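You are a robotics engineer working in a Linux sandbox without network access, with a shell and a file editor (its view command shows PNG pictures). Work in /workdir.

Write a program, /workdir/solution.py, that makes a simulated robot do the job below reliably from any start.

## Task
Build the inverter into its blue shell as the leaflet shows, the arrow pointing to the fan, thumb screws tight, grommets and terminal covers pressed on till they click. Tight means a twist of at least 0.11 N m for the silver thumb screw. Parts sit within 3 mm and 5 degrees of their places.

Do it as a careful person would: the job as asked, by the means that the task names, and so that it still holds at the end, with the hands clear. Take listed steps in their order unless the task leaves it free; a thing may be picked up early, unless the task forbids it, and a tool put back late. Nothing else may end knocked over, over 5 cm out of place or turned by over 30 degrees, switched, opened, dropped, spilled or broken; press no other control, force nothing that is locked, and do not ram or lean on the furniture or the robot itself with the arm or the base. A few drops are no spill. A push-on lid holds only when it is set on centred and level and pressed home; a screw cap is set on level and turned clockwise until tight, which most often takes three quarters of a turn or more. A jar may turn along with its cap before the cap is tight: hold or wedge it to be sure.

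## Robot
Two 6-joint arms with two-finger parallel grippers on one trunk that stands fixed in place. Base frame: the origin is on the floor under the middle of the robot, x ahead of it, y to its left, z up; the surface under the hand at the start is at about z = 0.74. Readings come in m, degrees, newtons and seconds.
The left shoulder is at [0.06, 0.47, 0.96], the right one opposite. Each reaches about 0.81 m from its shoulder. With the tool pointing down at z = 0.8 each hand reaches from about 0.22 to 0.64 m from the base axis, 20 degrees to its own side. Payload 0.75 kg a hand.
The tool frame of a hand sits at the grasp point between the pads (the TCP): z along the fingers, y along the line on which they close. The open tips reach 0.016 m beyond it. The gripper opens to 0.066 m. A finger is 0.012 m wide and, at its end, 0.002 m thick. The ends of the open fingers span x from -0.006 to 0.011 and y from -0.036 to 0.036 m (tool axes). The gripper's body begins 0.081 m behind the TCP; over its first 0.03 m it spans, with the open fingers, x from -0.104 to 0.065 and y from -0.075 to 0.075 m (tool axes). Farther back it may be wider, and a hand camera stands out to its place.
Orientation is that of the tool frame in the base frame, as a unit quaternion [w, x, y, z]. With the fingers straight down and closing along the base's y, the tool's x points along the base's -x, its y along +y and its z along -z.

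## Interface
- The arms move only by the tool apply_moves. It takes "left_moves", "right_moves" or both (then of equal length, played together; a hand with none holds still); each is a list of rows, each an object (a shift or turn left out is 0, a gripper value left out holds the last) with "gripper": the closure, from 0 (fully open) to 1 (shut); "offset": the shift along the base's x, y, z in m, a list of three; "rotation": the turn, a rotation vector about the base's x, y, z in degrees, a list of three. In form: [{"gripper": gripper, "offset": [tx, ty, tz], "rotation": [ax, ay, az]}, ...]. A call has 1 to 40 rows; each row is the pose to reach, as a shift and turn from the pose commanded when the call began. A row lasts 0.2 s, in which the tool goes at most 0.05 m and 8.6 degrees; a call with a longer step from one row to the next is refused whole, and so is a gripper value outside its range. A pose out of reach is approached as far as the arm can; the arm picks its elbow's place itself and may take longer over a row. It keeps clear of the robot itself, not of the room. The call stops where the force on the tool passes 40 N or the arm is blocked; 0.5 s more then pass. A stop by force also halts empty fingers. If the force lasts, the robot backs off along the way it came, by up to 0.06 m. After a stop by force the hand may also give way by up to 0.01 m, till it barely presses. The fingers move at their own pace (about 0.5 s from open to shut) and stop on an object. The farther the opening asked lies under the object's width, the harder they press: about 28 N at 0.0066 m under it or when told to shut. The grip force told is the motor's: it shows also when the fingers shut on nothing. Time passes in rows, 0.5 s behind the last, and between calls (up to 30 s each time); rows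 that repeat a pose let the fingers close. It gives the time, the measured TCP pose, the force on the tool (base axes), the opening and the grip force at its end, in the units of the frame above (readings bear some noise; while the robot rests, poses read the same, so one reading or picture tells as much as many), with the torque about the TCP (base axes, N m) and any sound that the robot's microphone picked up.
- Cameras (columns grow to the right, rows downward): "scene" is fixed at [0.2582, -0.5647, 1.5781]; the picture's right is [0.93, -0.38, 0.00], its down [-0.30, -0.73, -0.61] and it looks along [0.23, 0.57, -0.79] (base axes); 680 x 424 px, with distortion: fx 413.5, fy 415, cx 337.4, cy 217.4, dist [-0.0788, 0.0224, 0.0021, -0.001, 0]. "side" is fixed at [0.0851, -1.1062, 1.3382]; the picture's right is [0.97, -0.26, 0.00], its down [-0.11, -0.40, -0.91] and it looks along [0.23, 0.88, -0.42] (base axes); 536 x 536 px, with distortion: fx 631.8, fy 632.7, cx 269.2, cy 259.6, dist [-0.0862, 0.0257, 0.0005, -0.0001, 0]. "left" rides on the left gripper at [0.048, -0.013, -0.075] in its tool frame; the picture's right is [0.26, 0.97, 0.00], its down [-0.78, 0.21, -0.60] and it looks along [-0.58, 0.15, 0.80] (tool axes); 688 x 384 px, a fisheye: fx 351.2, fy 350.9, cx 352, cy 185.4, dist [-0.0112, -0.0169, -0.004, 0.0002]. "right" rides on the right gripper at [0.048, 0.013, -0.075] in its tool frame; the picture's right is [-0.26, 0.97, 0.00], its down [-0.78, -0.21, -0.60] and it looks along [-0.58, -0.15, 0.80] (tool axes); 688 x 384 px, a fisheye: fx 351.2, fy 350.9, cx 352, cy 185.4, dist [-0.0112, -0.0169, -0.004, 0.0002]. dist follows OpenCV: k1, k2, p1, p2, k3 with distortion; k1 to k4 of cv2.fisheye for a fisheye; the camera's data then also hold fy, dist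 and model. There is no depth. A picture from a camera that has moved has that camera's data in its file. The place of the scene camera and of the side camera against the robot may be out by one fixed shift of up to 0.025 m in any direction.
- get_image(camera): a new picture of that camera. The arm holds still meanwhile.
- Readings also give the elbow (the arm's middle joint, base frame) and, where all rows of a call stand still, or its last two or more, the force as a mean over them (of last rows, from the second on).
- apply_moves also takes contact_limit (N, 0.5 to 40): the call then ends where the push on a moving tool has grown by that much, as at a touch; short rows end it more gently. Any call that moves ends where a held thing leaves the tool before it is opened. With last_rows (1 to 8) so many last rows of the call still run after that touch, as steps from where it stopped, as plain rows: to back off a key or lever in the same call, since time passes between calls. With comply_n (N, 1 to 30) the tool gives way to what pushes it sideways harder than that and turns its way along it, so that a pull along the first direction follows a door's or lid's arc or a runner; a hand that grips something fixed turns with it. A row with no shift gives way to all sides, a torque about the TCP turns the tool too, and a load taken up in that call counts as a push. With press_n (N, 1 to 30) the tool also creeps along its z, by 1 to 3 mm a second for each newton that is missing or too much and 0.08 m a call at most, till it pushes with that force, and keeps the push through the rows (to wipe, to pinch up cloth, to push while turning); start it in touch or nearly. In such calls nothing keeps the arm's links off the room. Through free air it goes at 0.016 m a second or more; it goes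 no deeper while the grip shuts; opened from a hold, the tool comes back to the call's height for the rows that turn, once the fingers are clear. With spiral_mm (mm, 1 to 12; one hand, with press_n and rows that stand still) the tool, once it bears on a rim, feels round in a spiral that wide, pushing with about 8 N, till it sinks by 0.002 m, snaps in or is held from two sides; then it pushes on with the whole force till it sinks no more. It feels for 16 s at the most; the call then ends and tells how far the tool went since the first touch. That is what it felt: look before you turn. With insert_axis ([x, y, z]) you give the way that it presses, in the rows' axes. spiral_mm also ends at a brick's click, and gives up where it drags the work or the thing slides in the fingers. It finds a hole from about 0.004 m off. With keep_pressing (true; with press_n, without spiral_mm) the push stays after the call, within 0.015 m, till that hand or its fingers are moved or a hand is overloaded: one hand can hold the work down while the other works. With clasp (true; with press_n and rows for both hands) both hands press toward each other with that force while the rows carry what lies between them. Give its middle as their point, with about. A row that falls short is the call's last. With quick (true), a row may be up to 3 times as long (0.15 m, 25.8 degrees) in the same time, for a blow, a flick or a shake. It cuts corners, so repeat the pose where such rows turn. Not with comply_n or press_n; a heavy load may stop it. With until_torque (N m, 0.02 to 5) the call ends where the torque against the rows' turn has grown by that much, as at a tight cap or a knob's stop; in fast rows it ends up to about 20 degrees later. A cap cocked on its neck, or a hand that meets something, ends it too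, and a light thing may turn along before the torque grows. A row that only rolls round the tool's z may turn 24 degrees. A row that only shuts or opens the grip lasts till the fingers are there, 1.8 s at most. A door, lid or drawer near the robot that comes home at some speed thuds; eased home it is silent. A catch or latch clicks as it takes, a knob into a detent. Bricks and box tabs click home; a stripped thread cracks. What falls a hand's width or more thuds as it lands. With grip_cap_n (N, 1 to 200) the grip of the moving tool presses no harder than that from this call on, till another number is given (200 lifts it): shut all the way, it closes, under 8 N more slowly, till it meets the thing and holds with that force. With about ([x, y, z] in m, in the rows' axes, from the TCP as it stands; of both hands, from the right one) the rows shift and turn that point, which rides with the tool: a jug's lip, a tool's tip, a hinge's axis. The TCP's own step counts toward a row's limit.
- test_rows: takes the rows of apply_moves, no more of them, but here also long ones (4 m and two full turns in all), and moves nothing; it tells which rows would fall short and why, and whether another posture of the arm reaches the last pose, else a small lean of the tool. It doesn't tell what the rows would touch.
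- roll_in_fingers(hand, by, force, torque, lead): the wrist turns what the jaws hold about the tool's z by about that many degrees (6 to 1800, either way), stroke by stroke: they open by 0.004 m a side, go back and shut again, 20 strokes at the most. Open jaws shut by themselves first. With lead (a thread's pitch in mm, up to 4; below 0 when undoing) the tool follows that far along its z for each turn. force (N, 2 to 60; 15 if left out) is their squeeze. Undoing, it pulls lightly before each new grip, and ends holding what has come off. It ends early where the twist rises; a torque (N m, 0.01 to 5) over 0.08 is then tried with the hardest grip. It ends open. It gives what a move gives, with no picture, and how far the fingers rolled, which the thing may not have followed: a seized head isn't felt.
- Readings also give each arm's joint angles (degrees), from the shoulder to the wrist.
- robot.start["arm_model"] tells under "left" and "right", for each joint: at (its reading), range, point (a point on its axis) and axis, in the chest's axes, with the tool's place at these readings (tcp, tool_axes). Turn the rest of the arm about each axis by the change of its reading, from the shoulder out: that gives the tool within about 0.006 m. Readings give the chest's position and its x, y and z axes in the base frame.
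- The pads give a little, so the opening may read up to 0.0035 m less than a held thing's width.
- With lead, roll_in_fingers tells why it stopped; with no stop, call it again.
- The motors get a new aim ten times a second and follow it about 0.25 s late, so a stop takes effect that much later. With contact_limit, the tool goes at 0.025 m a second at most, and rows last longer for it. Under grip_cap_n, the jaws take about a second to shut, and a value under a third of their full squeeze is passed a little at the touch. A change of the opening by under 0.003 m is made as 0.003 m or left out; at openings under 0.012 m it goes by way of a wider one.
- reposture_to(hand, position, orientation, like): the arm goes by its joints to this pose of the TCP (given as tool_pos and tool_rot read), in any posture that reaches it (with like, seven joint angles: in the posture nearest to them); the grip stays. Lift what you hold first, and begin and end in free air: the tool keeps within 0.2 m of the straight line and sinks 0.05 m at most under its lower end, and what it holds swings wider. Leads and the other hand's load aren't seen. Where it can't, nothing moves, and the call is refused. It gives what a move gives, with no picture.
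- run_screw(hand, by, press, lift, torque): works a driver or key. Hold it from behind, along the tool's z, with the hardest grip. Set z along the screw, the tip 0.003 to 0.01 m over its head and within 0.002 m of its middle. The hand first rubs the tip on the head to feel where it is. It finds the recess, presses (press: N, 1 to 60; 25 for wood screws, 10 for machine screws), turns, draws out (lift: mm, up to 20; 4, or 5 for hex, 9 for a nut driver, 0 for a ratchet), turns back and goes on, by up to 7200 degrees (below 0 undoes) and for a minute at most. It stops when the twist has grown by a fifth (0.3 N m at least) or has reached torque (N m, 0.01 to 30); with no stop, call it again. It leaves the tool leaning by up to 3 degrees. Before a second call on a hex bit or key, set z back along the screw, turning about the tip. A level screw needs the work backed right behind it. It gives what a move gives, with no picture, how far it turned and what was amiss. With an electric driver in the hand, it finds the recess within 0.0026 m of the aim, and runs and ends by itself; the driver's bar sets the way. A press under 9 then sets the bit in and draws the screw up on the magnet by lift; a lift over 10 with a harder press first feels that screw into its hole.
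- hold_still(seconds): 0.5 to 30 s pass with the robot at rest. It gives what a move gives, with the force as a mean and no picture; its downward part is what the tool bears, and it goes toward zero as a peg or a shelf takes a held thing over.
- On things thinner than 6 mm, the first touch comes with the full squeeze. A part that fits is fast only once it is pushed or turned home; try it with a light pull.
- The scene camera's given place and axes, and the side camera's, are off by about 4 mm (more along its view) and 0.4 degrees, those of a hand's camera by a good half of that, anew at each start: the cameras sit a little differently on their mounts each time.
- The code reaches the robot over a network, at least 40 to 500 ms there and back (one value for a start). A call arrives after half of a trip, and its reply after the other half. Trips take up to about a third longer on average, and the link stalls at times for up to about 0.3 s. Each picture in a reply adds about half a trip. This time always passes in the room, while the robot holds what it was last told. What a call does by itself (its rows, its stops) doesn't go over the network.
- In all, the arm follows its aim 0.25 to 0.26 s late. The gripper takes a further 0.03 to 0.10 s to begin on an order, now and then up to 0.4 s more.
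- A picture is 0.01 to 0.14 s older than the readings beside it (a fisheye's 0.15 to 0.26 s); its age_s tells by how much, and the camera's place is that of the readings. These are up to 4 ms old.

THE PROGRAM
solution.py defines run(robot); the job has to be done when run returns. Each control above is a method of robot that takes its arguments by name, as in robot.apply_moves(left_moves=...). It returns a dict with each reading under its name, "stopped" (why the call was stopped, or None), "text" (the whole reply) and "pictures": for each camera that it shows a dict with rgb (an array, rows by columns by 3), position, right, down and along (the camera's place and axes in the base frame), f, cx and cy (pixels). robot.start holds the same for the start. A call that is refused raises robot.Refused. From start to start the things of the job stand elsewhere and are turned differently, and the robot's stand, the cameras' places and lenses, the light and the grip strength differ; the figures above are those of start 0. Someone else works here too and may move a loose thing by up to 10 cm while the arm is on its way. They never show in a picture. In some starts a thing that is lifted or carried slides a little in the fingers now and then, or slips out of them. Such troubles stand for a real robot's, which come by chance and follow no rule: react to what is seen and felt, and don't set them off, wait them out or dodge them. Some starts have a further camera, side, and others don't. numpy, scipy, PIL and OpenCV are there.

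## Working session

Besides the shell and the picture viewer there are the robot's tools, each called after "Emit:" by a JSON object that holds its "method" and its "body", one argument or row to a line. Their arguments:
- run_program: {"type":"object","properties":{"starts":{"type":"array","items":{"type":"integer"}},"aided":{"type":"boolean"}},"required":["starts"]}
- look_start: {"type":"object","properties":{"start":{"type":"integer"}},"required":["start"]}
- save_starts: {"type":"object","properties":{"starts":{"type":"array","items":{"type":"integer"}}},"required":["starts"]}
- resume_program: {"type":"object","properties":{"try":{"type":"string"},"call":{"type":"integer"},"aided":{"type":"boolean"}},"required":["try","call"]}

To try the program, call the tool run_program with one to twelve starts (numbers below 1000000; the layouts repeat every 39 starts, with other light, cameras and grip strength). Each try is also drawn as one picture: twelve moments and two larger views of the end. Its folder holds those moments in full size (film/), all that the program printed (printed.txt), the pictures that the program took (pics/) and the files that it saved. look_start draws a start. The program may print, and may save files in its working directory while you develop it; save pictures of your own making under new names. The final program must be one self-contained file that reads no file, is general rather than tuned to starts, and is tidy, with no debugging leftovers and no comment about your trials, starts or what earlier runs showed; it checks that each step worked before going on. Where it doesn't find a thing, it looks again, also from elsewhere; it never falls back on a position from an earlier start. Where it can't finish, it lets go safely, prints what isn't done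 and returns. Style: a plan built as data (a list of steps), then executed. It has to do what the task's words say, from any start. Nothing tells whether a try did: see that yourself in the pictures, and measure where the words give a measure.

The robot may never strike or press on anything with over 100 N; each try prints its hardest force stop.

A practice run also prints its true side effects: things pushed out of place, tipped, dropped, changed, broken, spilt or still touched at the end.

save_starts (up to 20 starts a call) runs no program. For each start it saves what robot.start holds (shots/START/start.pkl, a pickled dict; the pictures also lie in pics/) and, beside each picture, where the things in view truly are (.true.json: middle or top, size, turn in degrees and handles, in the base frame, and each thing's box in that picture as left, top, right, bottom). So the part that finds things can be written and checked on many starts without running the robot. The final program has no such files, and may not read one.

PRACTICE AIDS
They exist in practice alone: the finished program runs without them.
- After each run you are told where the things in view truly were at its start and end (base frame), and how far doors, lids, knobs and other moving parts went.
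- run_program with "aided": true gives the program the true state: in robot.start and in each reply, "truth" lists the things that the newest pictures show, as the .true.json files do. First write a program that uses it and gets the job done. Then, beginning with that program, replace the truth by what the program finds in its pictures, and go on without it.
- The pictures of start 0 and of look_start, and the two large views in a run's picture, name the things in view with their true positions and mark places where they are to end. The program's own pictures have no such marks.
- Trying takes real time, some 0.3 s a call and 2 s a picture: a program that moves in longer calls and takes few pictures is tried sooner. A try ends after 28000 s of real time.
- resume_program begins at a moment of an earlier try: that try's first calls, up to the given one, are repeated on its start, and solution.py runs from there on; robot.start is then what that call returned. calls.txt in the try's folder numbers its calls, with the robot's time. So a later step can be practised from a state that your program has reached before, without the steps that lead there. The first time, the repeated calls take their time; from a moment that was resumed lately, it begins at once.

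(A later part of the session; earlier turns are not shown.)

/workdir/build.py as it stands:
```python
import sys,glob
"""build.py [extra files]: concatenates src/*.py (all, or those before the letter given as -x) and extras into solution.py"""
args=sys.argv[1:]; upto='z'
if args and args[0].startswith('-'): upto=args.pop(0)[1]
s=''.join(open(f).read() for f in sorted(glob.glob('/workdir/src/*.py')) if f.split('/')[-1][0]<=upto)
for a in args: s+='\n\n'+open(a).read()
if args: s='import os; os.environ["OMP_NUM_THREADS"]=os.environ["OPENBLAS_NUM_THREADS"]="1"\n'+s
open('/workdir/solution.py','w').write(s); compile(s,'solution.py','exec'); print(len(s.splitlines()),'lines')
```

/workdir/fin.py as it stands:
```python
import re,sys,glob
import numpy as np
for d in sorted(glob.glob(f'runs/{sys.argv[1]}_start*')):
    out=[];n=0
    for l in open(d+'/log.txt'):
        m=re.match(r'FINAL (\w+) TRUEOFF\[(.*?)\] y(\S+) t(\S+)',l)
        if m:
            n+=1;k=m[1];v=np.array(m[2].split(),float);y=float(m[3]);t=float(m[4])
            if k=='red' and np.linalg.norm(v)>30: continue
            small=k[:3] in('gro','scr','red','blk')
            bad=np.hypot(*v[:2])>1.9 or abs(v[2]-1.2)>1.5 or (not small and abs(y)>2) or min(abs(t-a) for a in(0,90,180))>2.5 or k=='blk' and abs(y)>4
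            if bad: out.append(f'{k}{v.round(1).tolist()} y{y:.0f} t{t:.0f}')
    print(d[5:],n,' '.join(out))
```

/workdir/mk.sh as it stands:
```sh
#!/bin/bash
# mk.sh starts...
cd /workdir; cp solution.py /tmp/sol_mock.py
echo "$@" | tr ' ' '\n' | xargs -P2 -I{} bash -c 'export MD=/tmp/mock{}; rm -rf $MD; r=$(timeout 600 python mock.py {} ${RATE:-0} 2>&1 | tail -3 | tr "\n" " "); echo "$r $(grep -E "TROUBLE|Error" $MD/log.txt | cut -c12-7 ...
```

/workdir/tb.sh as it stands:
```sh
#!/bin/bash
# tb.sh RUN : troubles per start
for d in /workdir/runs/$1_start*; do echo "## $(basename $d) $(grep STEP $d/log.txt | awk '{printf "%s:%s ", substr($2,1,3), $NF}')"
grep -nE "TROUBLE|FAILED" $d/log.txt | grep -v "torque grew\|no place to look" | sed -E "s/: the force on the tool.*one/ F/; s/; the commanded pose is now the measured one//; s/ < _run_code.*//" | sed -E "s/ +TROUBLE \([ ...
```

```bash
cd /workdir && grep -A8 "BEFORE" runs/057_start206/log.txt | cut -c1-200; grep -n "def play" -A12 src/g_world.py
```

```text
BEFORE TRUEOFF[ 1.  -0.3  0.5] y-1 t0 true[491.  56. 769.] y-75.0 t0
 o38 l liner:0.89/0.9 low:0.90/0.4 strip:0.80/0.2 | 
 o39 l low:0.98/0.4 strip:0.70/1.0 liner:0.98/0.7 | 
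AFTER TRUEOFF[-1.   0.3  0.5] y-1 t0 true[491.  56. 769.] y-75.0 t0
 o40 l liner:0.53/1.7 low:0.89/0.5 strip:0.68/1.9 stand:1.00/0.9 rack:0.71/1.9 | fan:0.03(31) scr3:0.34(80)
 o41 l liner:0.50/0.1 low:0.89/0.2 strip:0.65/0.1 stand:1.00/0.2 rack:0.54/0.2 | fan:0.03(31) scr3:0.35(80)
  result liner True [ 1.  -1.1 -0.3  1.1  0.2 -0.3] TRUEOFF[-1.   0.3  0.5] y-1 t0
STEP liner 239
FINAL liner TRUEOFF[-1.   0.3  0.5] y-1 t0
114:    def play(self):
115-        """How far a touch may have shifted the thing."""
116-        if self.parent:
117-            return doubt([0.5, 0.5, 1.5], [2, 2, 0]) if self.kind.small else doubt([1.5, 1.5, 0.7], [1.2, 0.7, 1])
118-        return self.leeway([6, 6, self.rest.rise / 2], [self.rest.lean / 2, self.rest.lean / 2, 10 if self.kind.small else 3])
119-
120-    def lie(self, T, rest, mm, degrees):
121-        """Take the thing to rest about here, give or take a shift on the bench and a turn about the vertical."""
122-        self.parent, self.T, self.rest = None, T, rest
123-        self.loosen(self.leeway([mm, mm, rest.rise], [rest.lean, rest.lean, degrees]), 0.0)
124-
125-    def lose(self):
126-        self.haunts, self.facing, self.rest, self.seat = self.haunts + [self.middle], self.pose[:3, 0], None, None
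```

```bash
cd /workdir && python build.py exp/hook.py && time ./mk.sh 0 3 2>&1 | tail -12 | cut -c1-200
```

```text
3472 lines
mock 0: robot 1750 s, real 68 s   3 ('the left hand was stopped by chance',) @ play < wind < tighten 3 ('the right hand was stopped by chance',) @ play < wind < tighte 
mock 3: robot 1796 s, real 72 s   4 ('the left hand was stopped by chance',) @ play < wind < tighten 2 ('the right hand was stopped by chance',) @ play < wind < tighte 
real	1m13.124s
user	2m16.730s
sys	0m1.140s
```

Emit:
{"method": "run_program", "body": {
  "starts": [235,238,239,241,244,248,251,254,257,259,263,271],
  "aided": true
}}

```text
start 235: the program ran to its end; ended at 2384 s after 1301 calls; force stops 0; side effects: none; picture: runs/058_start235/film.png
truly, at the start (base frame, m): blue lower shell middle [0.457, 0.06, 0.769], turned -118.0 degrees; pale green insulating liner middle [0.425, 0.345, 0.758], turned -90.0 degrees; tested circuit board middle [0.269, 0.406, 0.764], turned 167.0 degrees; pink thermal pad middle [0.496, 0.344, 0.752], turned -93.0 degrees; blue finned upper shell middle [0.351, -0.376, 0.761], turned -24.0 degrees; black fan end middle [0.47, -0.149, 0.771], turned 180.0 degrees; black outlet end middle [0.47, -0.22, 0.77], turned 0.0 degrees; black rubber grommet middle [0.588, 0.224, 0.749], turned 79.0 degrees; silver thumb screw middle [0.275, 0.265, 0.747], turned 48.0 degrees; black rubber grommet middle [0.31, -0.007, 0.749], turned -132.0 degrees; silver thumb screw middle [0.294, -0.258, 0.747], turned 25.0 degrees; black rubber grommet middle [0.292, -0.186, 0.749], turned -103.0 degrees; silver thumb screw middle [0.31, -0.118, 0.747], turned 16.0 degrees; black rubber grommet middle [0.301, 0.037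, 0.749], turned 69.0 degrees; silver thumb screw middle [0.318, 0.244, 0.747], turned -14.0 degrees; black terminal cover middle [0.359, -0.129, 0.749], turned 55.0 degrees
truly, at the end (base frame, m): blue lower shell middle [0.362, 0.032, 0.769], turned 101.0 degrees; pale green insulating liner middle [0.362, 0.032, 0.745], turned -79.0 degrees; tested circuit board middle [0.362, 0.032, 0.771], turned -169.0 degrees; pink thermal pad middle [0.338, 0.004, 0.797], turned -79.0 degrees; blue finned upper shell middle [0.361, 0.032, 0.791], turned 101.0 degrees; black fan end middle [0.383, -0.083, 0.771], turned 11.0 degrees; black outlet end middle [0.341, 0.136, 0.77], turned -169.0 degrees; black rubber grommet middle [0.289, 0.089, 0.75], turned 167.0 degrees; silver thumb screw middle [0.306, 0.124, 0.803], turned -156.0 degrees; black rubber grommet middle [0.435, -0.025, 0.75], turned 147.0 degrees; silver thumb screw middle [0.417, -0.06, 0.803], turned -35.0 degrees; black rubber grommet middle [0.315, -0.048, 0.75], turned -16.0 degrees; silver thumb screw middle [0.344, -0.074, 0.803], turned -37.0 degrees; black rubber grommet middle [0.408, 0.112, 0.75], turned -8.0 degrees; silver thumb screw middle [0.379, 0.138, 0.803], turned -148.0 degrees; black terminal cover middle [0.359, -0.1, 0.786], turned -169.0 degrees

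start 238: the program ran to its end; ended at 3029 s after 1527 calls; force stops 0; side effects: none; picture: runs/058_start238/film.png
truly, at the start (base frame, m): blue lower shell middle [0.51, 0.12, 0.769], turned -90.0 degrees; pale green insulating liner middle [0.525, 0.395, 0.758], turned -90.0 degrees; tested circuit board middle [0.426, 0.392, 0.764], turned -1.0 degrees; pink thermal pad middle [0.61, 0.395, 0.758], turned -90.0 degrees; blue finned upper shell middle [0.482, -0.355, 0.761], turned 5.0 degrees; black fan end middle [0.57, -0.098, 0.771], turned -180.0 degrees; black outlet end middle [0.57, -0.17, 0.77], turned 0.0 degrees; black rubber grommet middle [0.628, 0.119, 0.749], turned 99.0 degrees; silver thumb screw middle [0.605, -0.032, 0.747], turned 167.0 degrees; black rubber grommet middle [0.433, -0.04, 0.749], turned 23.0 degrees; silver thumb screw middle [0.39, -0.029, 0.747], turned 164.0 degrees; black rubber grommet middle [0.343, 0.307, 0.749], turned -74.0 degrees; silver thumb screw middle [0.538, -0.032, 0.747], turned 67.0 degrees; black rubber grommet middle [0.315, 0.23, 0.749], turned 157.0 degrees; silver thumb screw middle [0.63, 0.267, 0.747], turned -169.0 degrees; black terminal cover middle [0.44, -0.082, 0.749], turned -19.0 degrees
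truly, at the end (base frame, m): blue lower shell middle [0.51, 0.153, 0.769], turned 14.0 degrees; pale green insulating liner middle [0.51, 0.152, 0.745], turned 15.0 degrees; tested circuit board middle [0.509, 0.152, 0.771], turned 105.0 degrees; pink thermal pad middle [0.48, 0.174, 0.797], turned -165.0 degrees; blue finned upper shell middle [0.51, 0.152, 0.791], turned -166.0 degrees; black fan end middle [0.396, 0.123, 0.771], turned -76.0 degrees; black outlet end middle [0.612, 0.179, 0.77], turned 104.0 degrees; black rubber grommet middle [0.427, 0.194, 0.75], turned -63.0 degrees; silver thumb screw middle [0.421, 0.091, 0.803], turned -87.0 degrees; black rubber grommet middle [0.562, 0.229, 0.75], turned 144.0 degrees; silver thumb screw middle [0.598, 0.214, 0.803], turned 82.0 degrees; black rubber grommet middle [0.457, 0.076, 0.75], turned 119.0 degrees; silver thumb screw middle [0.402, 0.164, 0.803], turned -169.0 degrees; black rubber grommet middle [0.593, 0.111, 0.75], turned -178.0 degrees; silver thumb screw middle [0.617, 0.141, 0.803], turned -38.0 degrees; black terminal cover middle [0.377, 0.146, 0.786], turned 83.0 degrees

start 239: the program ran to its end; ended at 2601 s after 1368 calls; force stops 0; side effects: none; picture: runs/058_start239/film.png
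truly, at the start (base frame, m): blue lower shell middle [0.501, 0.066, 0.769], turned 144.0 degrees; pale green insulating liner middle [0.475, 0.295, 0.758], turned -90.0 degrees; tested circuit board middle [0.336, 0.376, 0.764], turned -91.0 degrees; pink thermal pad middle [0.546, 0.296, 0.751], turned -92.0 degrees; blue finned upper shell middle [0.313, -0.268, 0.761], turned -85.0 degrees; black fan end middle [0.52, -0.199, 0.771], turned 180.0 degrees; black outlet end middle [0.52, -0.27, 0.77], turned 0.0 degrees; black rubber grommet middle [0.316, 0.203, 0.749], turned 29.0 degrees; silver thumb screw middle [0.333, 0.104, 0.747], turned 84.0 degrees; black rubber grommet middle [0.332, 0.292, 0.749], turned -55.0 degrees; silver thumb screw middle [0.477, -0.104, 0.747], turned 44.0 degrees; black rubber grommet middle [0.384, -0.118, 0.749], turned -126.0 degrees; silver thumb screw middle [0.417, -0.244, 0.747], turned 112.0 degrees; black rubber grommet middle [0.331, -0.013, 0.749], turned -137.0 degrees; silver thumb screw middle [0.627, -0.194, 0.747], turned -8.0 degrees; black terminal cover middle [0.55, -0.402, 0.749], turned -141.0 degrees
truly, at the end (base frame, m): blue lower shell middle [0.415, -0.012, 0.769], turned 104.0 degrees; pale green insulating liner middle [0.415, -0.013, 0.745], turned -77.0 degrees; tested circuit board middle [0.415, -0.012, 0.771], turned -166.0 degrees; pink thermal pad middle [0.393, -0.043, 0.797], turned 104.0 degrees; blue finned upper shell middle [0.416, -0.012, 0.791], turned 104.0 degrees; black fan end middle [0.443, -0.125, 0.771], turned 14.0 degrees; black outlet end middle [0.391, 0.091, 0.77], turned -166.0 degrees; black rubber grommet middle [0.373, -0.094, 0.75], turned -121.0 degrees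; silver thumb screw middle [0.355, 0.078, 0.803], turned -171.0 degrees; black rubber grommet middle [0.34, 0.042, 0.75], turned 48.0 degrees; silver thumb screw middle [0.428, 0.095, 0.803], turned 172.0 degrees; black rubber grommet middle [0.491, -0.065, 0.75], turned -36.0 degrees; silver thumb screw middle [0.403, -0.119, 0.803], turned 102.0 degrees; black rubber grommet middle [0.458, 0.071, 0.75], turned -124.0 degrees; silver thumb screw middle [0.476, -0.101, 0.803], turned -120.0 degrees; black terminal cover middle [0.42, -0.144, 0.786], turned 14.0 degrees

start 241: the program ran to its end; ended at 2801 s after 1408 calls; force stops 1, the hardest at 41 N; side effects: none; picture: runs/058_start241/film.png
truly, at the start (base frame, m): blue lower shell middle [0.456, -0.053, 0.769], turned -83.0 degrees; pale green insulating liner middle [0.425, 0.245, 0.758], turned -90.0 degrees; tested circuit board middle [0.293, 0.294, 0.764], turned 2.0 degrees; pink thermal pad middle [0.532, 0.248, 0.744], turned -91.0 degrees; blue finned upper shell middle [0.304, -0.389, 0.761], turned 107.0 degrees; black fan end middle [0.47, -0.249, 0.771], turned 180.0 degrees; black outlet end middle [0.47, -0.32, 0.77], turned 0.0 degrees; black rubber grommet middle [0.22, 0.19, 0.749], turned -162.0 degrees; silver thumb screw middle [0.259, 0.145, 0.747], turned -16.0 degrees; black rubber grommet middle [0.317, -0.08, 0.749], turned 16.0 degrees; silver thumb screw middle [0.389, 0.1, 0.747], turned 158.0 degrees; black rubber grommet middle [0.238, -0.039, 0.749], turned -23.0 degrees; silver thumb screw middle [0.389, -0.235, 0.747], turned -43.0 degrees; black rubber grommet middle [0.203, 0.047, 0.749], turned 111.0 degrees; silver thumb screw middle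 [0.229, -0.202, 0.747], turned -112.0 degrees; black terminal cover middle [0.644, -0.22, 0.749], turned 87.0 degrees
truly, at the end (base frame, m): blue lower shell middle [0.398, -0.063, 0.769], turned 121.0 degrees; pale green insulating liner middle [0.398, -0.064, 0.745], turned -60.0 degrees; tested circuit board middle [0.398, -0.063, 0.771], turned -149.0 degrees; pink thermal pad middle [0.384, -0.096, 0.797], turned 120.0 degrees; blue finned upper shell middle [0.398, -0.062, 0.791], turned 121.0 degrees; black fan end middle [0.458, -0.163, 0.771], turned 31.0 degrees; black outlet end middle [0.344, 0.028, 0.77], turned -149.0 degrees; black rubber grommet middle [0.31, -0.034, 0.75], turned 76.0 degrees; silver thumb screw middle [0.378, 0.043, 0.803], turned 17.0 degrees; black rubber grommet middle [0.414, 0.029, 0.75], turned -73.0 degrees; silver thumb screw middle [0.314, 0.005, 0.803], turned 16.0 degrees; black rubber grommet middle [0.486, -0.092, 0.75], turned -169.0 degrees; silver thumb screw middle [0.417, -0.169, 0.803], turned -66.0 degrees; black rubber grommet middle [0.381, -0.154, 0.75], turned -42.0 degrees; silver thumb screw middle [0.482, -0.13, 0.803], turned -88.0 degrees; black terminal cover middle [0.442, -0.188, 0.786], turned 27.0 degrees

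start 244: the program ran to its end; ended at 3279 s after 1538 calls; force stops 0; side effects: none; picture: runs/058_start244/film.png
truly, at the start (base frame, m): blue lower shell middle [0.599, 0.058, 0.769], turned -174.0 degrees; pale green insulating liner middle [0.575, 0.295, 0.758], turned -90.0 degrees; tested circuit board middle [0.423, 0.337, 0.764], turned 1.0 degrees; pink thermal pad middle [0.66, 0.295, 0.758], turned -90.0 degrees; blue finned upper shell middle [0.539, -0.449, 0.761], turned -87.0 degrees; black fan end middle [0.62, -0.199, 0.771], turned 180.0 degrees; black outlet end middle [0.62, -0.27, 0.77], turned 0.0 degrees; black rubber grommet middle [0.541, -0.086, 0.749], turned 125.0 degrees; silver thumb screw middle [0.352, 0.004, 0.747], turned -10.0 degrees; black rubber grommet middle [0.366, 0.081, 0.749], turned 27.0 degrees; silver thumb screw middle [0.478, 0.215, 0.747], turned 113.0 degrees; black rubber grommet middle [0.504, -0.196, 0.749], turned -16.0 degrees; silver thumb screw middle [0.379, -0.31, 0.747], turned 56.0 degrees; black rubber grommet middle [0.548, -0.153, 0.749], turned -60.0 degrees; silver thumb screw middle [0.486, -0.133, 0.747], turned 104.0 degrees; black terminal cover middle [0.702, -0.291, 0.749], turned -77.0 degrees
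truly, at the end (base frame, m): blue lower shell middle [0.509, 0.1, 0.769], turned 93.0 degrees; pale green insulating liner middle [0.509, 0.101, 0.745], turned -87.0 degrees; tested circuit board middle [0.509, 0.1, 0.771], turned -177.0 degrees; pink thermal pad middle [0.481, 0.076, 0.797], turned 93.0 degrees; blue finned upper shell middle [0.508, 0.1, 0.791], turned 93.0 degrees; black fan end middle [0.514, -0.016, 0.771], turned 3.0 degrees; black outlet end middle [0.504, 0.206, 0.77], turned -177.0 degrees; black rubber grommet middle [0.451, 0.028, 0.751], turned -99.0 degrees; silver thumb screw middle [0.476, -0.002, 0.803], turned 105.0 degrees; black rubber grommet middle [0.566, 0.173, 0.75], turned 120.0 degrees; silver thumb screw middle [0.542, 0.203, 0.803], turned 32.0 degrees; black rubber grommet middle [0.445, 0.168, 0.75], turned 168.0 degrees; silver thumb screw middle [0.551, 0.001, 0.803], turned -124.0 degrees; black rubber grommet middle [0.573, 0.033, 0.75], turned -134.0 degrees; silver thumb screw middle [0.467, 0.2, 0.803], turned 18.0 degrees; black terminal cover middle [0.488, -0.03, 0.786], turned -176.0 degrees

start 248: the program ran to its end; ended at 3746 s after 1679 calls; force stops 1, the hardest at 41 N; side effects: none; picture: runs/058_start248/film.png
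truly, at the start (base frame, m): blue lower shell middle [0.488, -0.052, 0.769], turned -85.0 degrees; pale green insulating liner middle [0.475, 0.245, 0.758], turned -90.0 degrees; tested circuit board middle [0.337, 0.293, 0.764], turned -153.0 degrees; pink thermal pad middle [0.572, 0.245, 0.753], turned -91.0 degrees; blue finned upper shell middle [0.387, -0.463, 0.761], turned -1.0 degrees; black fan end middle [0.52, -0.249, 0.771], turned 180.0 degrees; black outlet end middle [0.52, -0.32, 0.77], turned 0.0 degrees; black rubber grommet middle [0.336, 0.019, 0.749], turned -108.0 degrees; silver thumb screw middle [0.379, -0.07, 0.747], turned -101.0 degrees; black rubber grommet middle [0.54, 0.119, 0.749], turned -104.0 degrees; silver thumb screw middle [0.631, -0.214, 0.747], turned -42.0 degrees; black rubber grommet middle [0.37, -0.034, 0.749], turned -92.0 degrees; silver thumb screw middle [0.267, -0.174, 0.747], turned 129.0 degrees; black rubber grommet middle [0.43, -0.227, 0.749], turned 25.0 degrees; silver thumb screw middle [0.617, 0.018, 0.747], turned -64.0 degrees; black terminal cover middle [0.385, -0.324, 0.749], turned -108.0 degrees
truly, at the end (base frame, m): blue lower shell middle [0.434, -0.067, 0.769], turned 120.0 degrees; pale green insulating liner middle [0.434, -0.067, 0.745], turned 120.0 degrees; tested circuit board middle [0.433, -0.067, 0.771], turned -150.0 degrees; pink thermal pad middle [0.418, -0.099, 0.797], turned -60.0 degrees; blue finned upper shell middle [0.434, -0.067, 0.791], turned 120.0 degrees; black fan end middle [0.493, -0.168, 0.771], turned 31.0 degrees; black outlet end middle [0.38, 0.024, 0.77], turned -150.0 degrees; black rubber grommet middle [0.522, -0.096, 0.75], turned 112.0 degrees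; silver thumb screw middle [0.517, -0.135, 0.803], turned -104.0 degrees; black rubber grommet middle [0.346, -0.038, 0.749], turned 134.0 degrees; silver thumb screw middle [0.415, 0.039, 0.803], turned -180.0 degrees; black rubber grommet middle [0.451, 0.024, 0.75], turned -164.0 degrees; silver thumb screw middle [0.452, -0.173, 0.803], turned -73.0 degrees; black rubber grommet middle [0.299, -0.195, 0.747], turned 5.0 degrees; silver thumb screw middle [0.35, 0.001, 0.803], turned -1.0 degrees; black terminal cover middle [0.476, -0.193, 0.785], turned 32.0 degrees
FAILED grommet enough

start 251: the program ran to its end; ended at 4107 s after 2225 calls; force stops 0; side effects: none; picture: runs/058_start251/film.png
truly, at the start (base frame, m): blue lower shell middle [0.595, 0.056, 0.769], turned 119.0 degrees; pale green insulating liner middle [0.575, 0.295, 0.758], turned -90.0 degrees; tested circuit board middle [0.423, 0.301, 0.764], turned 82.0 degrees; pink thermal pad middle [0.665, 0.296, 0.758], turned -95.0 degrees; blue finned upper shell middle [0.43, -0.304, 0.761], turned -81.0 degrees; black fan end middle [0.62, -0.198, 0.771], turned -180.0 degrees; black outlet end middle [0.62, -0.27, 0.77], turned 0.0 degrees; black rubber grommet middle [0.439, -0.103, 0.747], turned -92.0 degrees; silver thumb screw middle [0.441, 0.036, 0.747], turned -123.0 degrees; black rubber grommet middle [0.434, -0.043, 0.747], turned 62.0 degrees; silver thumb screw middle [0.383, -0.019, 0.747], turned 151.0 degrees; black rubber grommet middle [0.537, -0.271, 0.749], turned -15.0 degrees; silver thumb screw middle [0.498, -0.107, 0.747], turned 176.0 degrees; black rubber grommet middle [0.374, 0.094, 0.749], turned -154.0 degrees; silver thumb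 screw middle [0.71, -0.232, 0.747], turned 108.0 degrees; black terminal cover middle [0.685, -0.409, 0.749], turned 29.0 degrees
truly, at the end (base frame, m): blue lower shell middle [0.501, 0.104, 0.769], turned 93.0 degrees; pale green insulating liner middle [0.501, 0.105, 0.745], turned 92.0 degrees; tested circuit board middle [0.5, 0.104, 0.771], turned -177.0 degrees; pink thermal pad middle [0.47, 0.081, 0.797], turned 92.0 degrees; blue finned upper shell middle [0.5, 0.105, 0.791], turned 93.0 degrees; black fan end middle [0.506, -0.013, 0.771], turned 3.0 degrees; black outlet end middle [0.496, 0.21, 0.77], turned -177.0 degrees; black rubber grommet middle [0.443, 0.032, 0.749], turned -102.0 degrees; silver thumb screw middle [0.459, 0.204, 0.803], turned 22.0 degrees; black rubber grommet middle [0.369, -0.076, 0.747], turned 5.0 degrees; silver thumb screw middle [0.543, 0.005, 0.803], turned 105.0 degrees; black rubber grommet middle [0.437, 0.172, 0.749], turned 2.0 degrees; silver thumb screw middle [0.468, 0.002, 0.803], turned 94.0 degrees; black rubber grommet middle [0.559, 0.177, 0.751], turned -73.0 degrees; silver thumb screw middle [0.534, 0.207, 0.803], turned 78.0 degrees; black terminal cover middle [0.48, -0.026, 0.786], turned 2.0 degrees
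FAILED grommet enough

start 254: the program ran to its end; ended at 2787 s after 1365 calls; force stops 0; side effects: none; picture: runs/058_start254/film.png
truly, at the start (base frame, m): blue lower shell middle [0.41, -0.03, 0.769], turned -90.0 degrees; pale green insulating liner middle [0.425, 0.245, 0.758], turned -90.0 degrees; tested circuit board middle [0.301, 0.22, 0.764], turned -176.0 degrees; pink thermal pad middle [0.507, 0.242, 0.758], turned -92.0 degrees; blue finned upper shell middle [0.317, -0.399, 0.761], turned -94.0 degrees; black fan end middle [0.47, -0.249, 0.771], turned 180.0 degrees; black outlet end middle [0.47, -0.32, 0.77], turned 0.0 degrees; black rubber grommet middle [0.422, -0.185, 0.749], turned -157.0 degrees; silver thumb screw middle [0.349, 0.372, 0.747], turned 5.0 degrees; black rubber grommet middle [0.55, 0.084, 0.749], turned 27.0 degrees; silver thumb screw middle [0.538, -0.023, 0.747], turned -86.0 degrees; black rubber grommet middle [0.224, 0.041, 0.749], turned 45.0 degrees; silver thumb screw middle [0.276, 0.108, 0.747], turned 165.0 degrees; black rubber grommet middle [0.306, -0.013, 0.749], turned 133.0 degrees; silver thumb screw middle [0.378, 0.118, 0.747], turned -101.0 degrees; black terminal cover middle [0.343, -0.232, 0.749], turned -167.0 degrees
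truly, at the end (base frame, m): blue lower shell middle [0.351, -0.056, 0.769], turned 86.0 degrees; pale green insulating liner middle [0.351, -0.057, 0.745], turned -94.0 degrees; tested circuit board middle [0.351, -0.057, 0.771], turned 176.0 degrees; pink thermal pad middle [0.32, -0.077, 0.797], turned 86.0 degrees; blue finned upper shell middle [0.351, -0.056, 0.791], turned -94.0 degrees; black fan end middle [0.343, -0.174, 0.771], turned -4.0 degrees; black outlet end middle [0.358, 0.049, 0.77], turned 176.0 degrees; black rubber grommet middle [0.295, 0.018, 0.75], turned 104.0 degrees; silver thumb screw middle [0.321, 0.047, 0.803], turned 28.0 degrees; black rubber grommet middle [0.286, -0.122, 0.75], turned 71.0 degrees; silver thumb screw middle [0.307, -0.154, 0.803], turned -84.0 degrees; black rubber grommet middle [0.407, -0.13, 0.75], turned -139.0 degrees; silver thumb screw middle [0.396, 0.042, 0.803], turned 148.0 degrees; black rubber grommet middle [0.417, 0.01, 0.75], turned 11.0 degrees; silver thumb screw middle [0.382, -0.159, 0.803], turned -59.0 degrees; black terminal cover middle [0.315, -0.185, 0.785], turned -4.0 degrees

start 257: the program ran to its end; ended at 2554 s after 1387 calls; force stops 1, the hardest at 40 N; side effects: none; picture: runs/058_start257/film.png
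truly, at the start (base frame, m): blue lower shell middle [0.457, 0.004, 0.769], turned 94.0 degrees; pale green insulating liner middle [0.425, 0.245, 0.758], turned -90.0 degrees; tested circuit board middle [0.287, 0.321, 0.764], turned -176.0 degrees; pink thermal pad middle [0.534, 0.25, 0.744], turned -88.0 degrees; blue finned upper shell middle [0.324, -0.321, 0.761], turned -107.0 degrees; black fan end middle [0.47, -0.248, 0.771], turned -180.0 degrees; black outlet end middle [0.47, -0.32, 0.77], turned 0.0 degrees; black rubber grommet middle [0.326, 0.097, 0.749], turned 89.0 degrees; silver thumb screw middle [0.319, -0.046, 0.747], turned 52.0 degrees; black rubber grommet middle [0.229, 0.032, 0.749], turned 172.0 degrees; silver thumb screw middle [0.334, 0.018, 0.747], turned -109.0 degrees; black rubber grommet middle [0.563, 0.173, 0.749], turned 152.0 degrees; silver thumb screw middle [0.476, -0.424, 0.747], turned -119.0 degrees; black rubber grommet middle [0.342, -0.121, 0.749], turned 44.0 degrees; silver thumb screw middle [0.274, 0.155, 0.747], turned -77.0 degrees; black terminal cover middle [0.628, -0.399, 0.749], turned 4.0 degrees
truly, at the end (base frame, m): blue lower shell middle [0.404, -0.023, 0.769], turned 103.0 degrees; pale green insulating liner middle [0.404, -0.022, 0.745], turned -77.0 degrees; tested circuit board middle [0.404, -0.022, 0.771], turned -167.0 degrees; pink thermal pad middle [0.38, -0.051, 0.797], turned -77.0 degrees; blue finned upper shell middle [0.404, -0.023, 0.791], turned 103.0 degrees; black fan end middle [0.431, -0.136, 0.771], turned 13.0 degrees; black outlet end middle [0.38, 0.08, 0.77], turned -167.0 degrees; black rubber grommet middle [0.447, 0.059, 0.75], turned -2.0 degrees; silver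 thumb screw middle [0.417, 0.084, 0.803], turned 157.0 degrees; black rubber grommet middle [0.329, 0.032, 0.75], turned 22.0 degrees; silver thumb screw middle [0.464, -0.112, 0.803], turned -86.0 degrees; black rubber grommet middle [0.479, -0.077, 0.75], turned -121.0 degrees; silver thumb screw middle [0.391, -0.13, 0.803], turned -61.0 degrees; black rubber grommet middle [0.361, -0.105, 0.75], turned 135.0 degrees; silver thumb screw middle [0.344, 0.067, 0.803], turned -31.0 degrees; black terminal cover middle [0.408, -0.155, 0.786], turned 12.0 degrees

start 259: the program ran to its end; ended at 3188 s after 1516 calls; force stops 0; side effects: none; picture: runs/058_start259/film.png
truly, at the start (base frame, m): blue lower shell middle [0.48, 0.137, 0.769], turned -88.0 degrees; pale green insulating liner middle [0.525, 0.395, 0.758], turned -90.0 degrees; tested circuit board middle [0.398, 0.417, 0.764], turned 12.0 degrees; pink thermal pad middle [0.61, 0.395, 0.758], turned -90.0 degrees; blue finned upper shell middle [0.379, -0.227, 0.761], turned -104.0 degrees; black fan end middle [0.57, -0.099, 0.771], turned 180.0 degrees; black outlet end middle [0.57, -0.17, 0.77], turned 0.0 degrees; black rubber grommet middle [0.36, -0.064, 0.749], turned -123.0 degrees; silver thumb screw middle [0.317, 0.214, 0.747], turned -73.0 degrees; black rubber grommet middle [0.319, 0.054, 0.749], turned 71.0 degrees; silver thumb screw middle [0.399, -0.029, 0.747], turned -129.0 degrees; black rubber grommet middle [0.583, 0.256, 0.749], turned 16.0 degrees; silver thumb screw middle [0.428, 0.296, 0.747], turned 140.0 degrees; black rubber grommet middle [0.652, 0.082, 0.749], turned -112.0 degrees; silver thumb screw middle [0.33, 0.174, 0.747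], turned -154.0 degrees; black terminal cover middle [0.537, -0.26, 0.749], turned -56.0 degrees
truly, at the end (base frame, m): blue lower shell middle [0.507, 0.164, 0.769], turned 11.0 degrees; pale green insulating liner middle [0.508, 0.164, 0.745], turned 11.0 degrees; tested circuit board middle [0.508, 0.164, 0.771], turned 101.0 degrees; pink thermal pad middle [0.481, 0.188, 0.797], turned -170.0 degrees; blue finned upper shell middle [0.507, 0.164, 0.791], turned 11.0 degrees; black fan end middle [0.392, 0.142, 0.771], turned -79.0 degrees; black outlet end middle [0.611, 0.183, 0.77], turned 101.0 degrees; black rubber grommet middle [0.45, 0.091, 0.75], turned 83.0 degrees; silver thumb screw middle [0.614, 0.146, 0.803], turned -27.0 degrees; black rubber grommet middle [0.588, 0.117, 0.75], turned 82.0 degrees; silver thumb screw middle [0.6, 0.22, 0.803], turned 89.0 degrees; black rubber grommet middle [0.427, 0.211, 0.751], turned -94.0 degrees; silver thumb screw middle [0.401, 0.182, 0.803], turned 40.0 degrees; black rubber grommet middle [0.565, 0.237, 0.75], turned 51.0 degrees; silver thumb screw middle [0.415, 0.108, 0.803], turned -169.0 degrees; black terminal cover middle [0.374, 0.166, 0.785], turned 101.0 degrees

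start 263: the program ran to its end; ended at 2394 s after 1288 calls; force stops 20, the hardest at 57 N; side effects: none; picture: runs/058_start263/film.png
truly, at the start (base frame, m): blue lower shell middle [0.513, 0.099, 0.769], turned 171.0 degrees; pale green insulating liner middle [0.525, 0.395, 0.758], turned -90.0 degrees; tested circuit board middle [0.412, 0.441, 0.764], turned 4.0 degrees; pink thermal pad middle [0.62, 0.395, 0.753], turned -90.0 degrees; blue finned upper shell middle [0.404, -0.159, 0.761], turned -87.0 degrees; black fan end middle [0.57, -0.099, 0.771], turned 180.0 degrees; black outlet end middle [0.57, -0.17, 0.77], turned 0.0 degrees; black rubber grommet middle [0.322, 0.416, 0.749], turned -144.0 degrees; silver thumb screw middle [0.523, 0.259, 0.747], turned 179.0 degrees; black rubber grommet middle [0.366, 0.296, 0.749], turned -121.0 degrees; silver thumb screw middle [0.446, 0.249, 0.747], turned -107.0 degrees; black rubber grommet middle [0.324, 0.184, 0.749], turned 60.0 degrees; silver thumb screw middle [0.408, 0.214, 0.747], turned -174.0 degrees; black rubber grommet middle [0.59, 0.292, 0.749], turned 157.0 degrees; silver thumb screw middle [0.491, -0.168, 0.747], turned 46.0 degrees; black terminal cover middle [0.352, -0.338, 0.749], turned 84.0 degrees
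truly, at the end (base frame, m): blue lower shell middle [0.499, 0.113, 0.769], turned 7.0 degrees; pale green insulating liner middle [0.499, 0.113, 0.745], turned 7.0 degrees; tested circuit board middle [0.5, 0.113, 0.771], turned 97.0 degrees; pink thermal pad middle [0.474, 0.139, 0.797], turned -173.0 degrees; blue finned upper shell middle [0.5, 0.113, 0.791], turned -172.0 degrees; black fan end middle [0.383, 0.098, 0.771], turned -83.0 degrees; black outlet end middle [0.604, 0.126, 0.77], turned 97.0 degrees; black rubber grommet middle [0.422, 0.165, 0.75], turned 137.0 degrees; silver thumb screw middle [0.523, 0.259, 0.747], turned 179.0 degrees; black rubber grommet middle [0.561, 0.182, 0.75], turned -139.0 degrees; silver thumb screw middle [0.394, 0.137, 0.803], turned -172.0 degrees; black rubber grommet middle [0.576, 0.061, 0.75], turned 24.0 degrees; silver thumb screw middle [0.384, 0.188, 0.747], turned 58.0 degrees; black rubber grommet middle [0.437, 0.044, 0.75], turned -7.0 degrees; silver thumb screw middle [0.404, 0.063, 0.803], turned 168.0 degrees; black terminal cover middle [0.352, -0.338, 0.749], turned 84.0 degrees
FAILED thumb screw enough
FAILED red cover enough
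FAILED black cover enough

start 271: the program ran to its end; ended at 4307 s after 1889 calls; force stops 1, the hardest at 40 N; side effects: none; picture: runs/058_start271/film.png
truly, at the start (base frame, m): blue lower shell middle [0.543, 0.157, 0.769], turned 74.0 degrees; pale green insulating liner middle [0.525, 0.445, 0.758], turned -90.0 degrees; tested circuit board middle [0.412, 0.499, 0.764], turned -1.0 degrees; pink thermal pad middle [0.637, 0.444, 0.743], turned -88.0 degrees; blue finned upper shell middle [0.368, -0.205, 0.761], turned 106.0 degrees; black fan end middle [0.57, -0.049, 0.771], turned 180.0 degrees; black outlet end middle [0.57, -0.12, 0.77], turned 0.0 degrees; black rubber grommet middle [0.628, 0.321, 0.749], turned 78.0 degrees; silver thumb screw middle [0.349, -0.009, 0.747], turned -57.0 degrees; black rubber grommet middle [0.421, 0.324, 0.749], turned -76.0 degrees; silver thumb screw middle [0.402, 0.362, 0.747], turned 25.0 degrees; black rubber grommet middle [0.557, 0.329, 0.749], turned 129.0 degrees; silver thumb screw middle [0.478, -0.179, 0.747], turned -35.0 degrees; black rubber grommet middle [0.47, 0.328, 0.749], turned -159.0 degrees; silver thumb screw middle [0.339, 0.246, 0.747], turned 68.0 degrees; black terminal cover middle [0.562, -0.242, 0.749], turned 117.0 degrees
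truly, at the end (base frame, m): blue lower shell middle [0.475, 0.131, 0.769], turned 96.0 degrees; pale green insulating liner middle [0.474, 0.131, 0.745], turned -84.0 degrees; tested circuit board middle [0.475, 0.131, 0.771], turned -174.0 degrees; pink thermal pad middle [0.447, 0.105, 0.797], turned -85.0 degrees; blue finned upper shell middle [0.475, 0.131, 0.791], turned -84.0 degrees; black fan end middle [0.487, 0.014, 0.771], turned 6.0 degrees; black outlet end middle [0.464, 0.236, 0.77], turned -174.0 degrees; black rubber grommet middle [0.542, 0.067, 0.75], turned -37.0 degrees; silver thumb screw middle [0.427, 0.227, 0.803], turned -166.0 degrees; black rubber grommet middle [0.421, 0.055, 0.75], turned 19.0 degrees; silver thumb screw middle [0.522, 0.034, 0.803], turned -90.0 degrees; black rubber grommet middle [0.407, 0.194, 0.75], turned -132.0 degrees; silver thumb screw middle [0.448, 0.026, 0.803], turned -105.0 degrees; black rubber grommet middle [0.528, 0.206, 0.749], turned 114.0 degrees; silver thumb screw middle [0.501, 0.235, 0.803], turned 65.0 degrees; red terminal cover middle [0.515, 0.004, 0.786], turned 5.0 degrees
```

```bash
cd /workdir; W=170 ./tb.sh 058 | cut -c1-190 | head -130
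```

```text
## 058_start235 gro:605 lin:665 cir:744 the:817 fan:872 out:964 upp:1149 thu:2198 red:2283 bla:2376 
267: circuit board has been moved @observe<sight<close_in<pick<fetch<
425: right hand was stopped in row 8 (right hand): the held thing left the tool @go<travel<approach<insert<set_in<
666: thumb screw is not where it was @sight<close_in<pick<shift_part<fetch<
## 058_start238 gro:826 lin:888 cir:1109 the:1248 fan:1341 out:1499 upp:1599 thu:2715 red:2799 bla:3018 
38: circuit board has been moved @observe<look_at<inspect<find<survey<
977: case is not where it was @approach<push_on<
## 058_start239 gro:698 lin:763 cir:849 the:1060 fan:1171 out:1247 upp:1339 thu:2373 red:2503 bla:2592 
134: grommet is not where it was @sight<close_in<pick<fetch<
## 058_start241 gro:876 lin:946 cir:1009 the:1220 fan:1284 out:1341 upp:1425 thu:2588 red:2687 bla:2791 
180: grommet is not where it was @sight<close_in<pick<shift_part<fetch<
311: left hand was stopped in row 3 (left hand) F @spy<push<press<poke<press_home<
416: thermal pad does not sit right @check_fit<
## 058_start244 gro:999 lin:1138 cir:1203 the:1358 fan:1460 out:1617 upp:1892 thu:3044 red:3173 bla:3268 
424: lower shell has been moved @observe<look_at<locate_case<slide<stand_case
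517: right hand was stopped in row 5 (right hand): the held thing left the tool @lift<pick<shift_part<fetch
603: upper shell does not sit right @check_fit<true_lid<
## 058_start248 gro:1474 lin:1562 cir:1623 the:1852 fan:1924 out:2002 the:2106 upp:2263 thu:3516 red:3642 bla:3735 
44: strip has been moved @observe<look_at<inspect<find<survey<
281: fingers did not shut on the grommet as they should @close_in<pick<fetch< +291 +301
344: right hand was stopped in row 6 (right hand) F @spy<push<press<poke<press_home<
350: grommet is not to be seen in its place @confirm<press_home<
428: lower shell does not go in @work_in<insert<put_down<shift_part<stand_case<
480: lower shell has left the fingers @check_load<approach<insert<put_down<shift_part<stand_case<
481:FAILED grommet enough
675: right hand was stopped in row 6 (right hand): the held thing left the tool @lift<pick<fetch
693: thermal pad does not sit right @check_fit<review<
## 058_start251 gro:2062 lin:2171 cir:2300 the:2477 fan:2552 out:2644 upp:2737 thu:3931 red:4016 bla:4098 
44: upper shell has been moved @observe<look_at<inspect<find<survey<
236: grommet does not go in @work_in<push_on<
552: no way to bring the grommet @fetch< +574 +596
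719: grommet is nowhere to be seen @find_lost<
859: grommet is not where it was @sight<close_in<pick<shift_part<set_aside<stand_case<
860:FAILED grommet enough
997: lower shell has been moved @observe<look_at<locate_case<slide<stand_case
1443: no way to bring the thumb screw @fetch<
## 058_start254 gro:906 lin:969 cir:1032 the:1137 fan:1208 out:1272 upp:1404 thu:2598 red:2690 bla:2777 
705: thumb screw lies otherwise than it seemed @close_in<pick<fetch< +722
## 058_start257 gro:842 lin:904 cir:964 the:1128 fan:1187 out:1241 upp:1322 thu:2358 red:2456 bla:2545 
294: left hand was stopped in row 1 (left hand) F @grip<release<push_on<
298: grommet has left the fingers @check_load<approach<insert<put_down<put_back<clear_away
## 058_start259 gro:858 lin:1081 cir:1227 the:1377 fan:1466 out:1564 upp:1794 thu:2966 red:3063 bla:3176 
346: liner is not to be seen in its place @confirm<check_liner<
840: no way to bring the thumb screw @fetch<
## 058_start263 gro:739 lin:843 cir:908 the:1049 fan:1126 out:1230 upp:1531 thu:2158 red:2275 bla:2394 
38: circuit board has been moved @observe<look_at<inspect<find<survey<
309: left hand was stopped in row 6 (left hand) F @go<travel<approach<insert<put_down<shift_part
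406: left hand was stopped in row 10 (left hand): the held thing left the tool @go<travel<approach<insert<set_in<
521: right hand was stopped in row 7 (right hand): the held thing left the tool @go<travel<approach<insert<put_down<shift_part
549: left hand was stopped in row 4 (left hand) F @go<travel<approach<insert<set_in< +551
787: fingers did not shut on the thumb screw as they should @close_in<pick<shift_part<set_aside<stand_case<
805: left hand was stopped in row 5 (left hand) F @close_in<pick<shift_part<set_aside<stand_case
814: left hand was stopped in row 6 (left hand) F @close_in<pick<shift_part<set_aside<stand_case
823: left hand was stopped in row 5 (left hand) F @close_in<pick<shift_part<set_aside<stand_case +832 +841
842:FAILED thumb screw enough
850: left hand was stopped in row 5 (left hand) F @close_in<pick<shift_part<set_aside<stand_case +859
868: left hand was stopped in row 4 (left hand) F @close_in<pick<shift_part<set_aside<stand_case
877: left hand was stopped in row 5 (left hand) F @close_in<pick<shift_part<set_aside<stand_case +886
895: left hand was stopped in row 4 (left hand) F @close_in<pick<shift_part<set_aside<stand_case
896:FAILED red cover enough
904: left hand was stopped in row 5 (left hand) F @close_in<pick<shift_part<set_aside<stand_case +913 +922 +931
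940: left hand was stopped in row 6 (left hand) F @close_in<pick<shift_part<set_aside<stand_case +949
950:FAILED black cover enough
## 058_start271 gro:1112 lin:1326 cir:1700 the:1858 fan:2086 out:2372 upp:2703 thu:4079 red:4191 bla:4296 
50: upper shell has been moved @observe<look_at<inspect<find<survey<
505: a place is out of the left arm's reach @reach<rub<rub<sink<work_in<insert<set_in<
808: left hand was stopped in row 4 (left hand) F @go<travel<approach<insert<set_in<
```

```bash
cd /workdir && python fin.py 058 2>&1 | cut -c1-220 | head -40
```

```text
058_start235 16 blk[1.9, 1.0, 1.6] y0 t88
058_start238 16 pad[-2.0, -2.2, 1.8] y1 t0 blk[0.2, -1.7, 1.6] y-21 t88
058_start239 16 pad[-2.8, -1.0, 1.8] y0 t0
058_start241 16 
058_start244 16 blk[2.2, 0.7, 1.6] y1 t88 gro2[1.1, 0.7, 2.8] y-12 t0
058_start248 15 pad[2.3, 0.1, 1.8] y0 t180
058_start251 15 pad[0.7, 2.4, 1.8] y-1 t0 blk[2.2, 0.7, 1.6] y-1 t88 gro3[-0.1, -0.7, 2.8] y14 t0
058_start254 16 
058_start257 16 blk[1.4, -1.3, 1.6] y-1 t88
058_start259 16 gro0[0.4, 0.4, 2.8] y-15 t0
058_start263 12 
058_start271 16 blk[1.0, -0.4, 1.6] y-9 t88
```

```bash
cd /workdir && sed -n 765,845p runs/058_start263/log.txt | cut -c1-250
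```

```text
  wind 279 False got 279 gap 13.3 moved [-1.6 -0.2 -0.2]
 o280 l low:0.86/0.3 strip:0.51/0.6 fan:0.50/0.7 scr0:0.50/0.8 scr2:0.88/0.7 gro0:0.91/0.3 gro1:0.99/0.5 | scr1:0.00(39)
 s n=4 left=1.03 [ 0.1 -0.3  0.2 -0.3  1.2  0.2]
  head [-0.  -0.5  0.9] TRUEOFF[-0.2  0.2  2.6] y-35 t0
  wind 280 False got 280 gap 13.3 moved [-1.8  1.1 -0.3]
 o281 l low:0.87/1.6 strip:0.45/2.0 scr2:0.83/2.4 gro0:0.85/1.5 gro1:0.99/2.1 | fan:0.11(28) scr0:0.41(104) scr1:0.16(38)
 s n=3 left=0.92 [ 0.2 -0.1  0.2 -0.7  1.1  0.4]
  head [-0.2 -0.5  0.4] TRUEOFF[0.7 0.4 1.6] y-40 t0
   !! 1998.9 stopped in row 14 (left hand): the torque grew by the amount asked; the commanded pose is now the measured one
   TROUBLE ('the left hand was stopped in row 14 (left hand): the torque grew by the amount asked; the commanded pose is now the measured one',) @ play < wind < tighten < carry_out < run < <module>
  wind 280 True got 263 gap 13.3 moved [-2.   1.8 -0.5]
 o282 l low:0.71/2.5 strip:0.42/3.2 scr0:0.67/2.9 scr2:0.83/3.6 gro0:0.75/2.4 | rack:0.20(20) fan:0.29(149) scr1:0.26(112) gro1:0.38(21)
 s n=2 left=0.59 [ 0.3 -0.1  0.2 -0.7 -0.4  0.3]
  head [-0.9 -0.6 -0.8] TRUEOFF[-0.3  0.6  1.6] y-18 t0
   !! 2020.0 fingers rolled: 5.0 | strokes: 2 | stopped: the twist at the wrist rose to the torque asked for
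  bears True
CHECKPOINT 1124 2026.2
== t=2026 c=1124 cpu=224 plan
== t=2026 c=1124 cpu=225 take scr1[408. 218. 747.] y94 t90 left tilt -110 w 13.6 q [ 42.5  30.  113.2 -33.   25.5  75.4]
 o283 l scr1:0.43/1.2 low:0.67/3.9 strip:0.56/1.4 scr3:0.57/1.2 | scr0:0.36(44) gro2:0.05(92)
 o284 l scr1:0.32/0.3 low:0.70/1.6 scr3:0.46/0.3 | strip:0.32(47) scr0:0.27(41) gro2:0.07(70)
 s n=0 left=0.37 [ 0.1 -0.  -0.3  0.  -0.1  0. ]
   TROUBLE ('the fingers did not shut on the thumb screw as they should',) @ close_in < pick < shift_part < set_aside < stand_case < carry_out
 o285 l low:0.84/5.9 strip:0.67/0.3 fan:0.84/5.9 scr0:1.00/5.9 scr2:1.00/5.9 gro0:0.85/5.8 gro1:0.99/5.9 gro3:0.85/5.7 | 
  located low[503. 118. 776.] y8 t0 -> low[498. 122. 777.] y7 t0 true[497. 116. 769.] y7.0 t0
== t=2050 c=1136 cpu=229 seek scr1
 o286 l low:0.77/0.5 strip:0.67/0.4 scr0:1.00/0.5 scr3:0.62/0.6 gro2:0.89/0.6 | stand:0.35(133)
  search thumb screw 0.92/180@0.389,0.188
== t=2055 c=1138 cpu=230 inspect thumb screw [384.7 193.  747.4] -0.0
 o287 l low:0.42/0.6 strip:0.61/0.6 gro2:0.96/0.6 | 
  match thumb screw 0.94
  fit [0.79] []
  -> scr1[384. 192. 747.] y58 t91 true[384. 188. 747.] y58.0 t90
  sought scr1[384. 192. 747.] y58 t91 true[384. 188. 747.] y58.0 t90
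CHECKPOINT 1140 2058.2
== t=2058 c=1140 cpu=231 plan
== t=2058 c=1140 cpu=232 take scr1[384. 192. 747.] y58 t91 left tilt -90 w 13.6 q [40.9 35.5 98.5  1.  45.5  9.2]
 o288 l scr1:0.68/0.5 low:0.52/1.3 strip:0.78/0.5 stand:0.52/0.6 | fan:0.08(26) gro2:0.12(98)
 o289 l scr1:0.69/0.4 low:0.42/0.5 strip:0.78/0.6 stand:0.42/0.4 | gro2:0.10(92)
   !! 2071.4 stopped in row 5 (left hand): the force on the tool passed its limit at 47 N (the readings are from after the stop); the commanded pose is now the measured one
   TROUBLE ('the left hand was stopped in row 5 (left hand): the force on the tool passed its limit at 47 N (the readings are from after the stop); the commanded pose is now the measured one',) @ play < steer < glide < close_in < pick < shift_part < 
 o290 l low:0.90/1.3 strip:0.55/1.3 fan:0.88/1.6 scr0:1.00/1.5 scr3:0.46/0.7 gro0:0.59/1.1 gro1:0.63/1.5 gro2:0.74/1.4 gro3:0.79/1.0 | scr1:0.26(148)
  located low[499. 120. 776.] y8 t0 -> low[499. 121. 777.] y8 t0 true[497. 115. 769.] y7.0 t0
CHECKPOINT 1149 2079.7
== t=2080 c=1149 cpu=236 plan
== t=2080 c=1149 cpu=236 take scr1[384. 193. 747.] y58 t90 left tilt -90 w 13.6 q [40.8 35.4 98.4  0.8 45.7  8.6]
 o291 l scr1:0.76/0.7 low:0.53/1.1 strip:0.75/0.9 stand:0.52/0.7 fan:0.44/1.0 | gro2:0.17(96)
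 o292 l scr1:0.74/0.3 low:0.45/2.0 strip:0.63/0.3 stand:0.49/0.7 | fan:0.20(15) gro2:0.05(94)
   !! 2092.1 stopped in row 6 (left hand): the force on the tool passed its limit at 57 N (the readings are from after the stop); the commanded pose is now the measured one
   TROUBLE ('the left hand was stopped in row 6 (left hand): the force on the tool passed its limit at 57 N (the readings are from after the stop); the commanded pose is now the measured one',) @ play < steer < glide < close_in < pick < shift_part < 
 o293 l low:0.88/2.8 strip:0.53/1.3 fan:0.88/1.1 scr0:1.00/1.4 scr3:0.47/1.2 gro0:0.82/3.8 gro1:0.75/2.0 gro2:0.79/2.0 gro3:0.80/3.8 | scr1:0.34(148)
  located low[499. 118. 777.] y7 t0 -> low[499. 120. 777.] y7 t0 true[497. 115. 769.] y7.0 t0
CHECKPOINT 1158 2100.3
== t=2100 c=1158 cpu=240 plan
== t=2100 c=1158 cpu=241 take scr1[384. 193. 747.] y58 t90 left tilt -90 w 13.6 q [40.8 35.4 98.6  0.8 45.4  8.6]
 o294 l scr1:0.78/0.5 low:0.51/0.6 strip:0.78/0.6 stand:0.52/0.8 | fan:0.08(24) gro2:0.12(96)
 o295 l scr1:0.69/0.3 low:0.48/2.0 strip:0.76/0.3 stand:0.46/0.4 | gro2:0.09(92)
   !! 2112.5 stopped in row 5 (left hand): the force on the tool passed its limit at 55 N (the readings are from after the stop); the commanded pose is now the measured one
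   TROUBLE ('the left hand was stopped in row 5 (left hand): the force on the tool passed its limit at 55 N (the readings are from after the stop); the commanded pose is now the measured one',) @ play < steer < glide < close_in < pick < shift_part < 
 o296 l low:0.90/2.4 strip:0.54/2.2 fan:0.88/2.4 scr0:1.00/2.4 gro0:0.76/2.4 gro1:0.71/2.5 gro2:0.75/2.4 gro3:0.76/2.3 | scr1:0.27(149) scr3:0.43(156)
  located low[501. 120. 777.] y8 t0 -> low[500. 120. 777.] y8 t0 true[497. 115. 769.] y7.0 t0
CHECKPOINT 1167 2120.7
== t=2121 c=1167 cpu=245 plan
== t=2121 c=1167 cpu=246 take scr1[383. 193. 747.] y58 t90 left tilt -90 w 13.6 q [40.8 35.3 98.8  0.7 45.3  8.5]
 o297 l scr1:0.73/1.0 low:0.57/1.5 strip:0.79/1.0 stand:0.51/1.1 | fan:0.15(20) gro2:0.09(95)
 o298 l scr1:0.66/0.4 low:0.57/0.4 strip:0.75/0.5 stand:0.40/0.4 fan:0.31/0.4 | gro2:0.10(92)
   !! 2133.0 stopped in row 5 (left hand): the force on the tool passed its limit at 50 N (the readings are from after the stop); the commanded pose is now the measured one
   TROUBLE ('the left hand was stopped in row 5 (left hand): the force on the tool passed its limit at 50 N (the readings are from after the stop); the commanded pose is now the measured one',) @ play < steer < glide < close_in < pick < shift_part < 
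 o299 l low:0.89/1.8 strip:0.54/1.6 fan:0.88/1.8 scr0:1.00/1.7 gro0:0.79/1.8 gro1:0.72/1.8 gro2:0.75/1.8 gro3:0.79/1.8 | scr1:0.25(149) scr3:0.45(156)
  located low[499. 120. 777.] y8 t0 -> low[499. 120. 777.] y8 t0 true[497. 115. 769.] y7.0 t0
CHECKPOINT 1176 2141.2
== t=2141 c=1176 cpu=249 plan
== t=2141 c=1176 cpu=250 take scr1[383. 193. 748.] y58 t90 left tilt -90 w 13.6 q [40.9 35.3 98.6  0.7 45.4  8.8]
 o300 l scr1:0.77/0.5 low:0.56/0.6 strip:0.73/0.6 stand:0.52/0.9 | fan:0.04(24) gro2:0.14(96)
 o301 l scr1:0.71/0.2 low:0.52/0.2 strip:0.75/0.2 stand:0.44/0.2 | gro2:0.10(92)
   !! 2153.4 stopped in row 5 (left hand): the force on the tool passed its limit at 55 N (the readings are from after the stop); the commanded pose is now the measured one
   TROUBLE ('the left hand was stopped in row 5 (left hand): the force on the tool passed its limit at 55 N (the readings are from after the stop); the commanded pose is now the measured one',) @ play < steer < glide < close_in < pick < shift_part < 
FAILED thumb screw enough
STEP thumb screw 2158
CHECKPOINT 1183 2157.8
== t=2158 c=1183 cpu=252 plan
```

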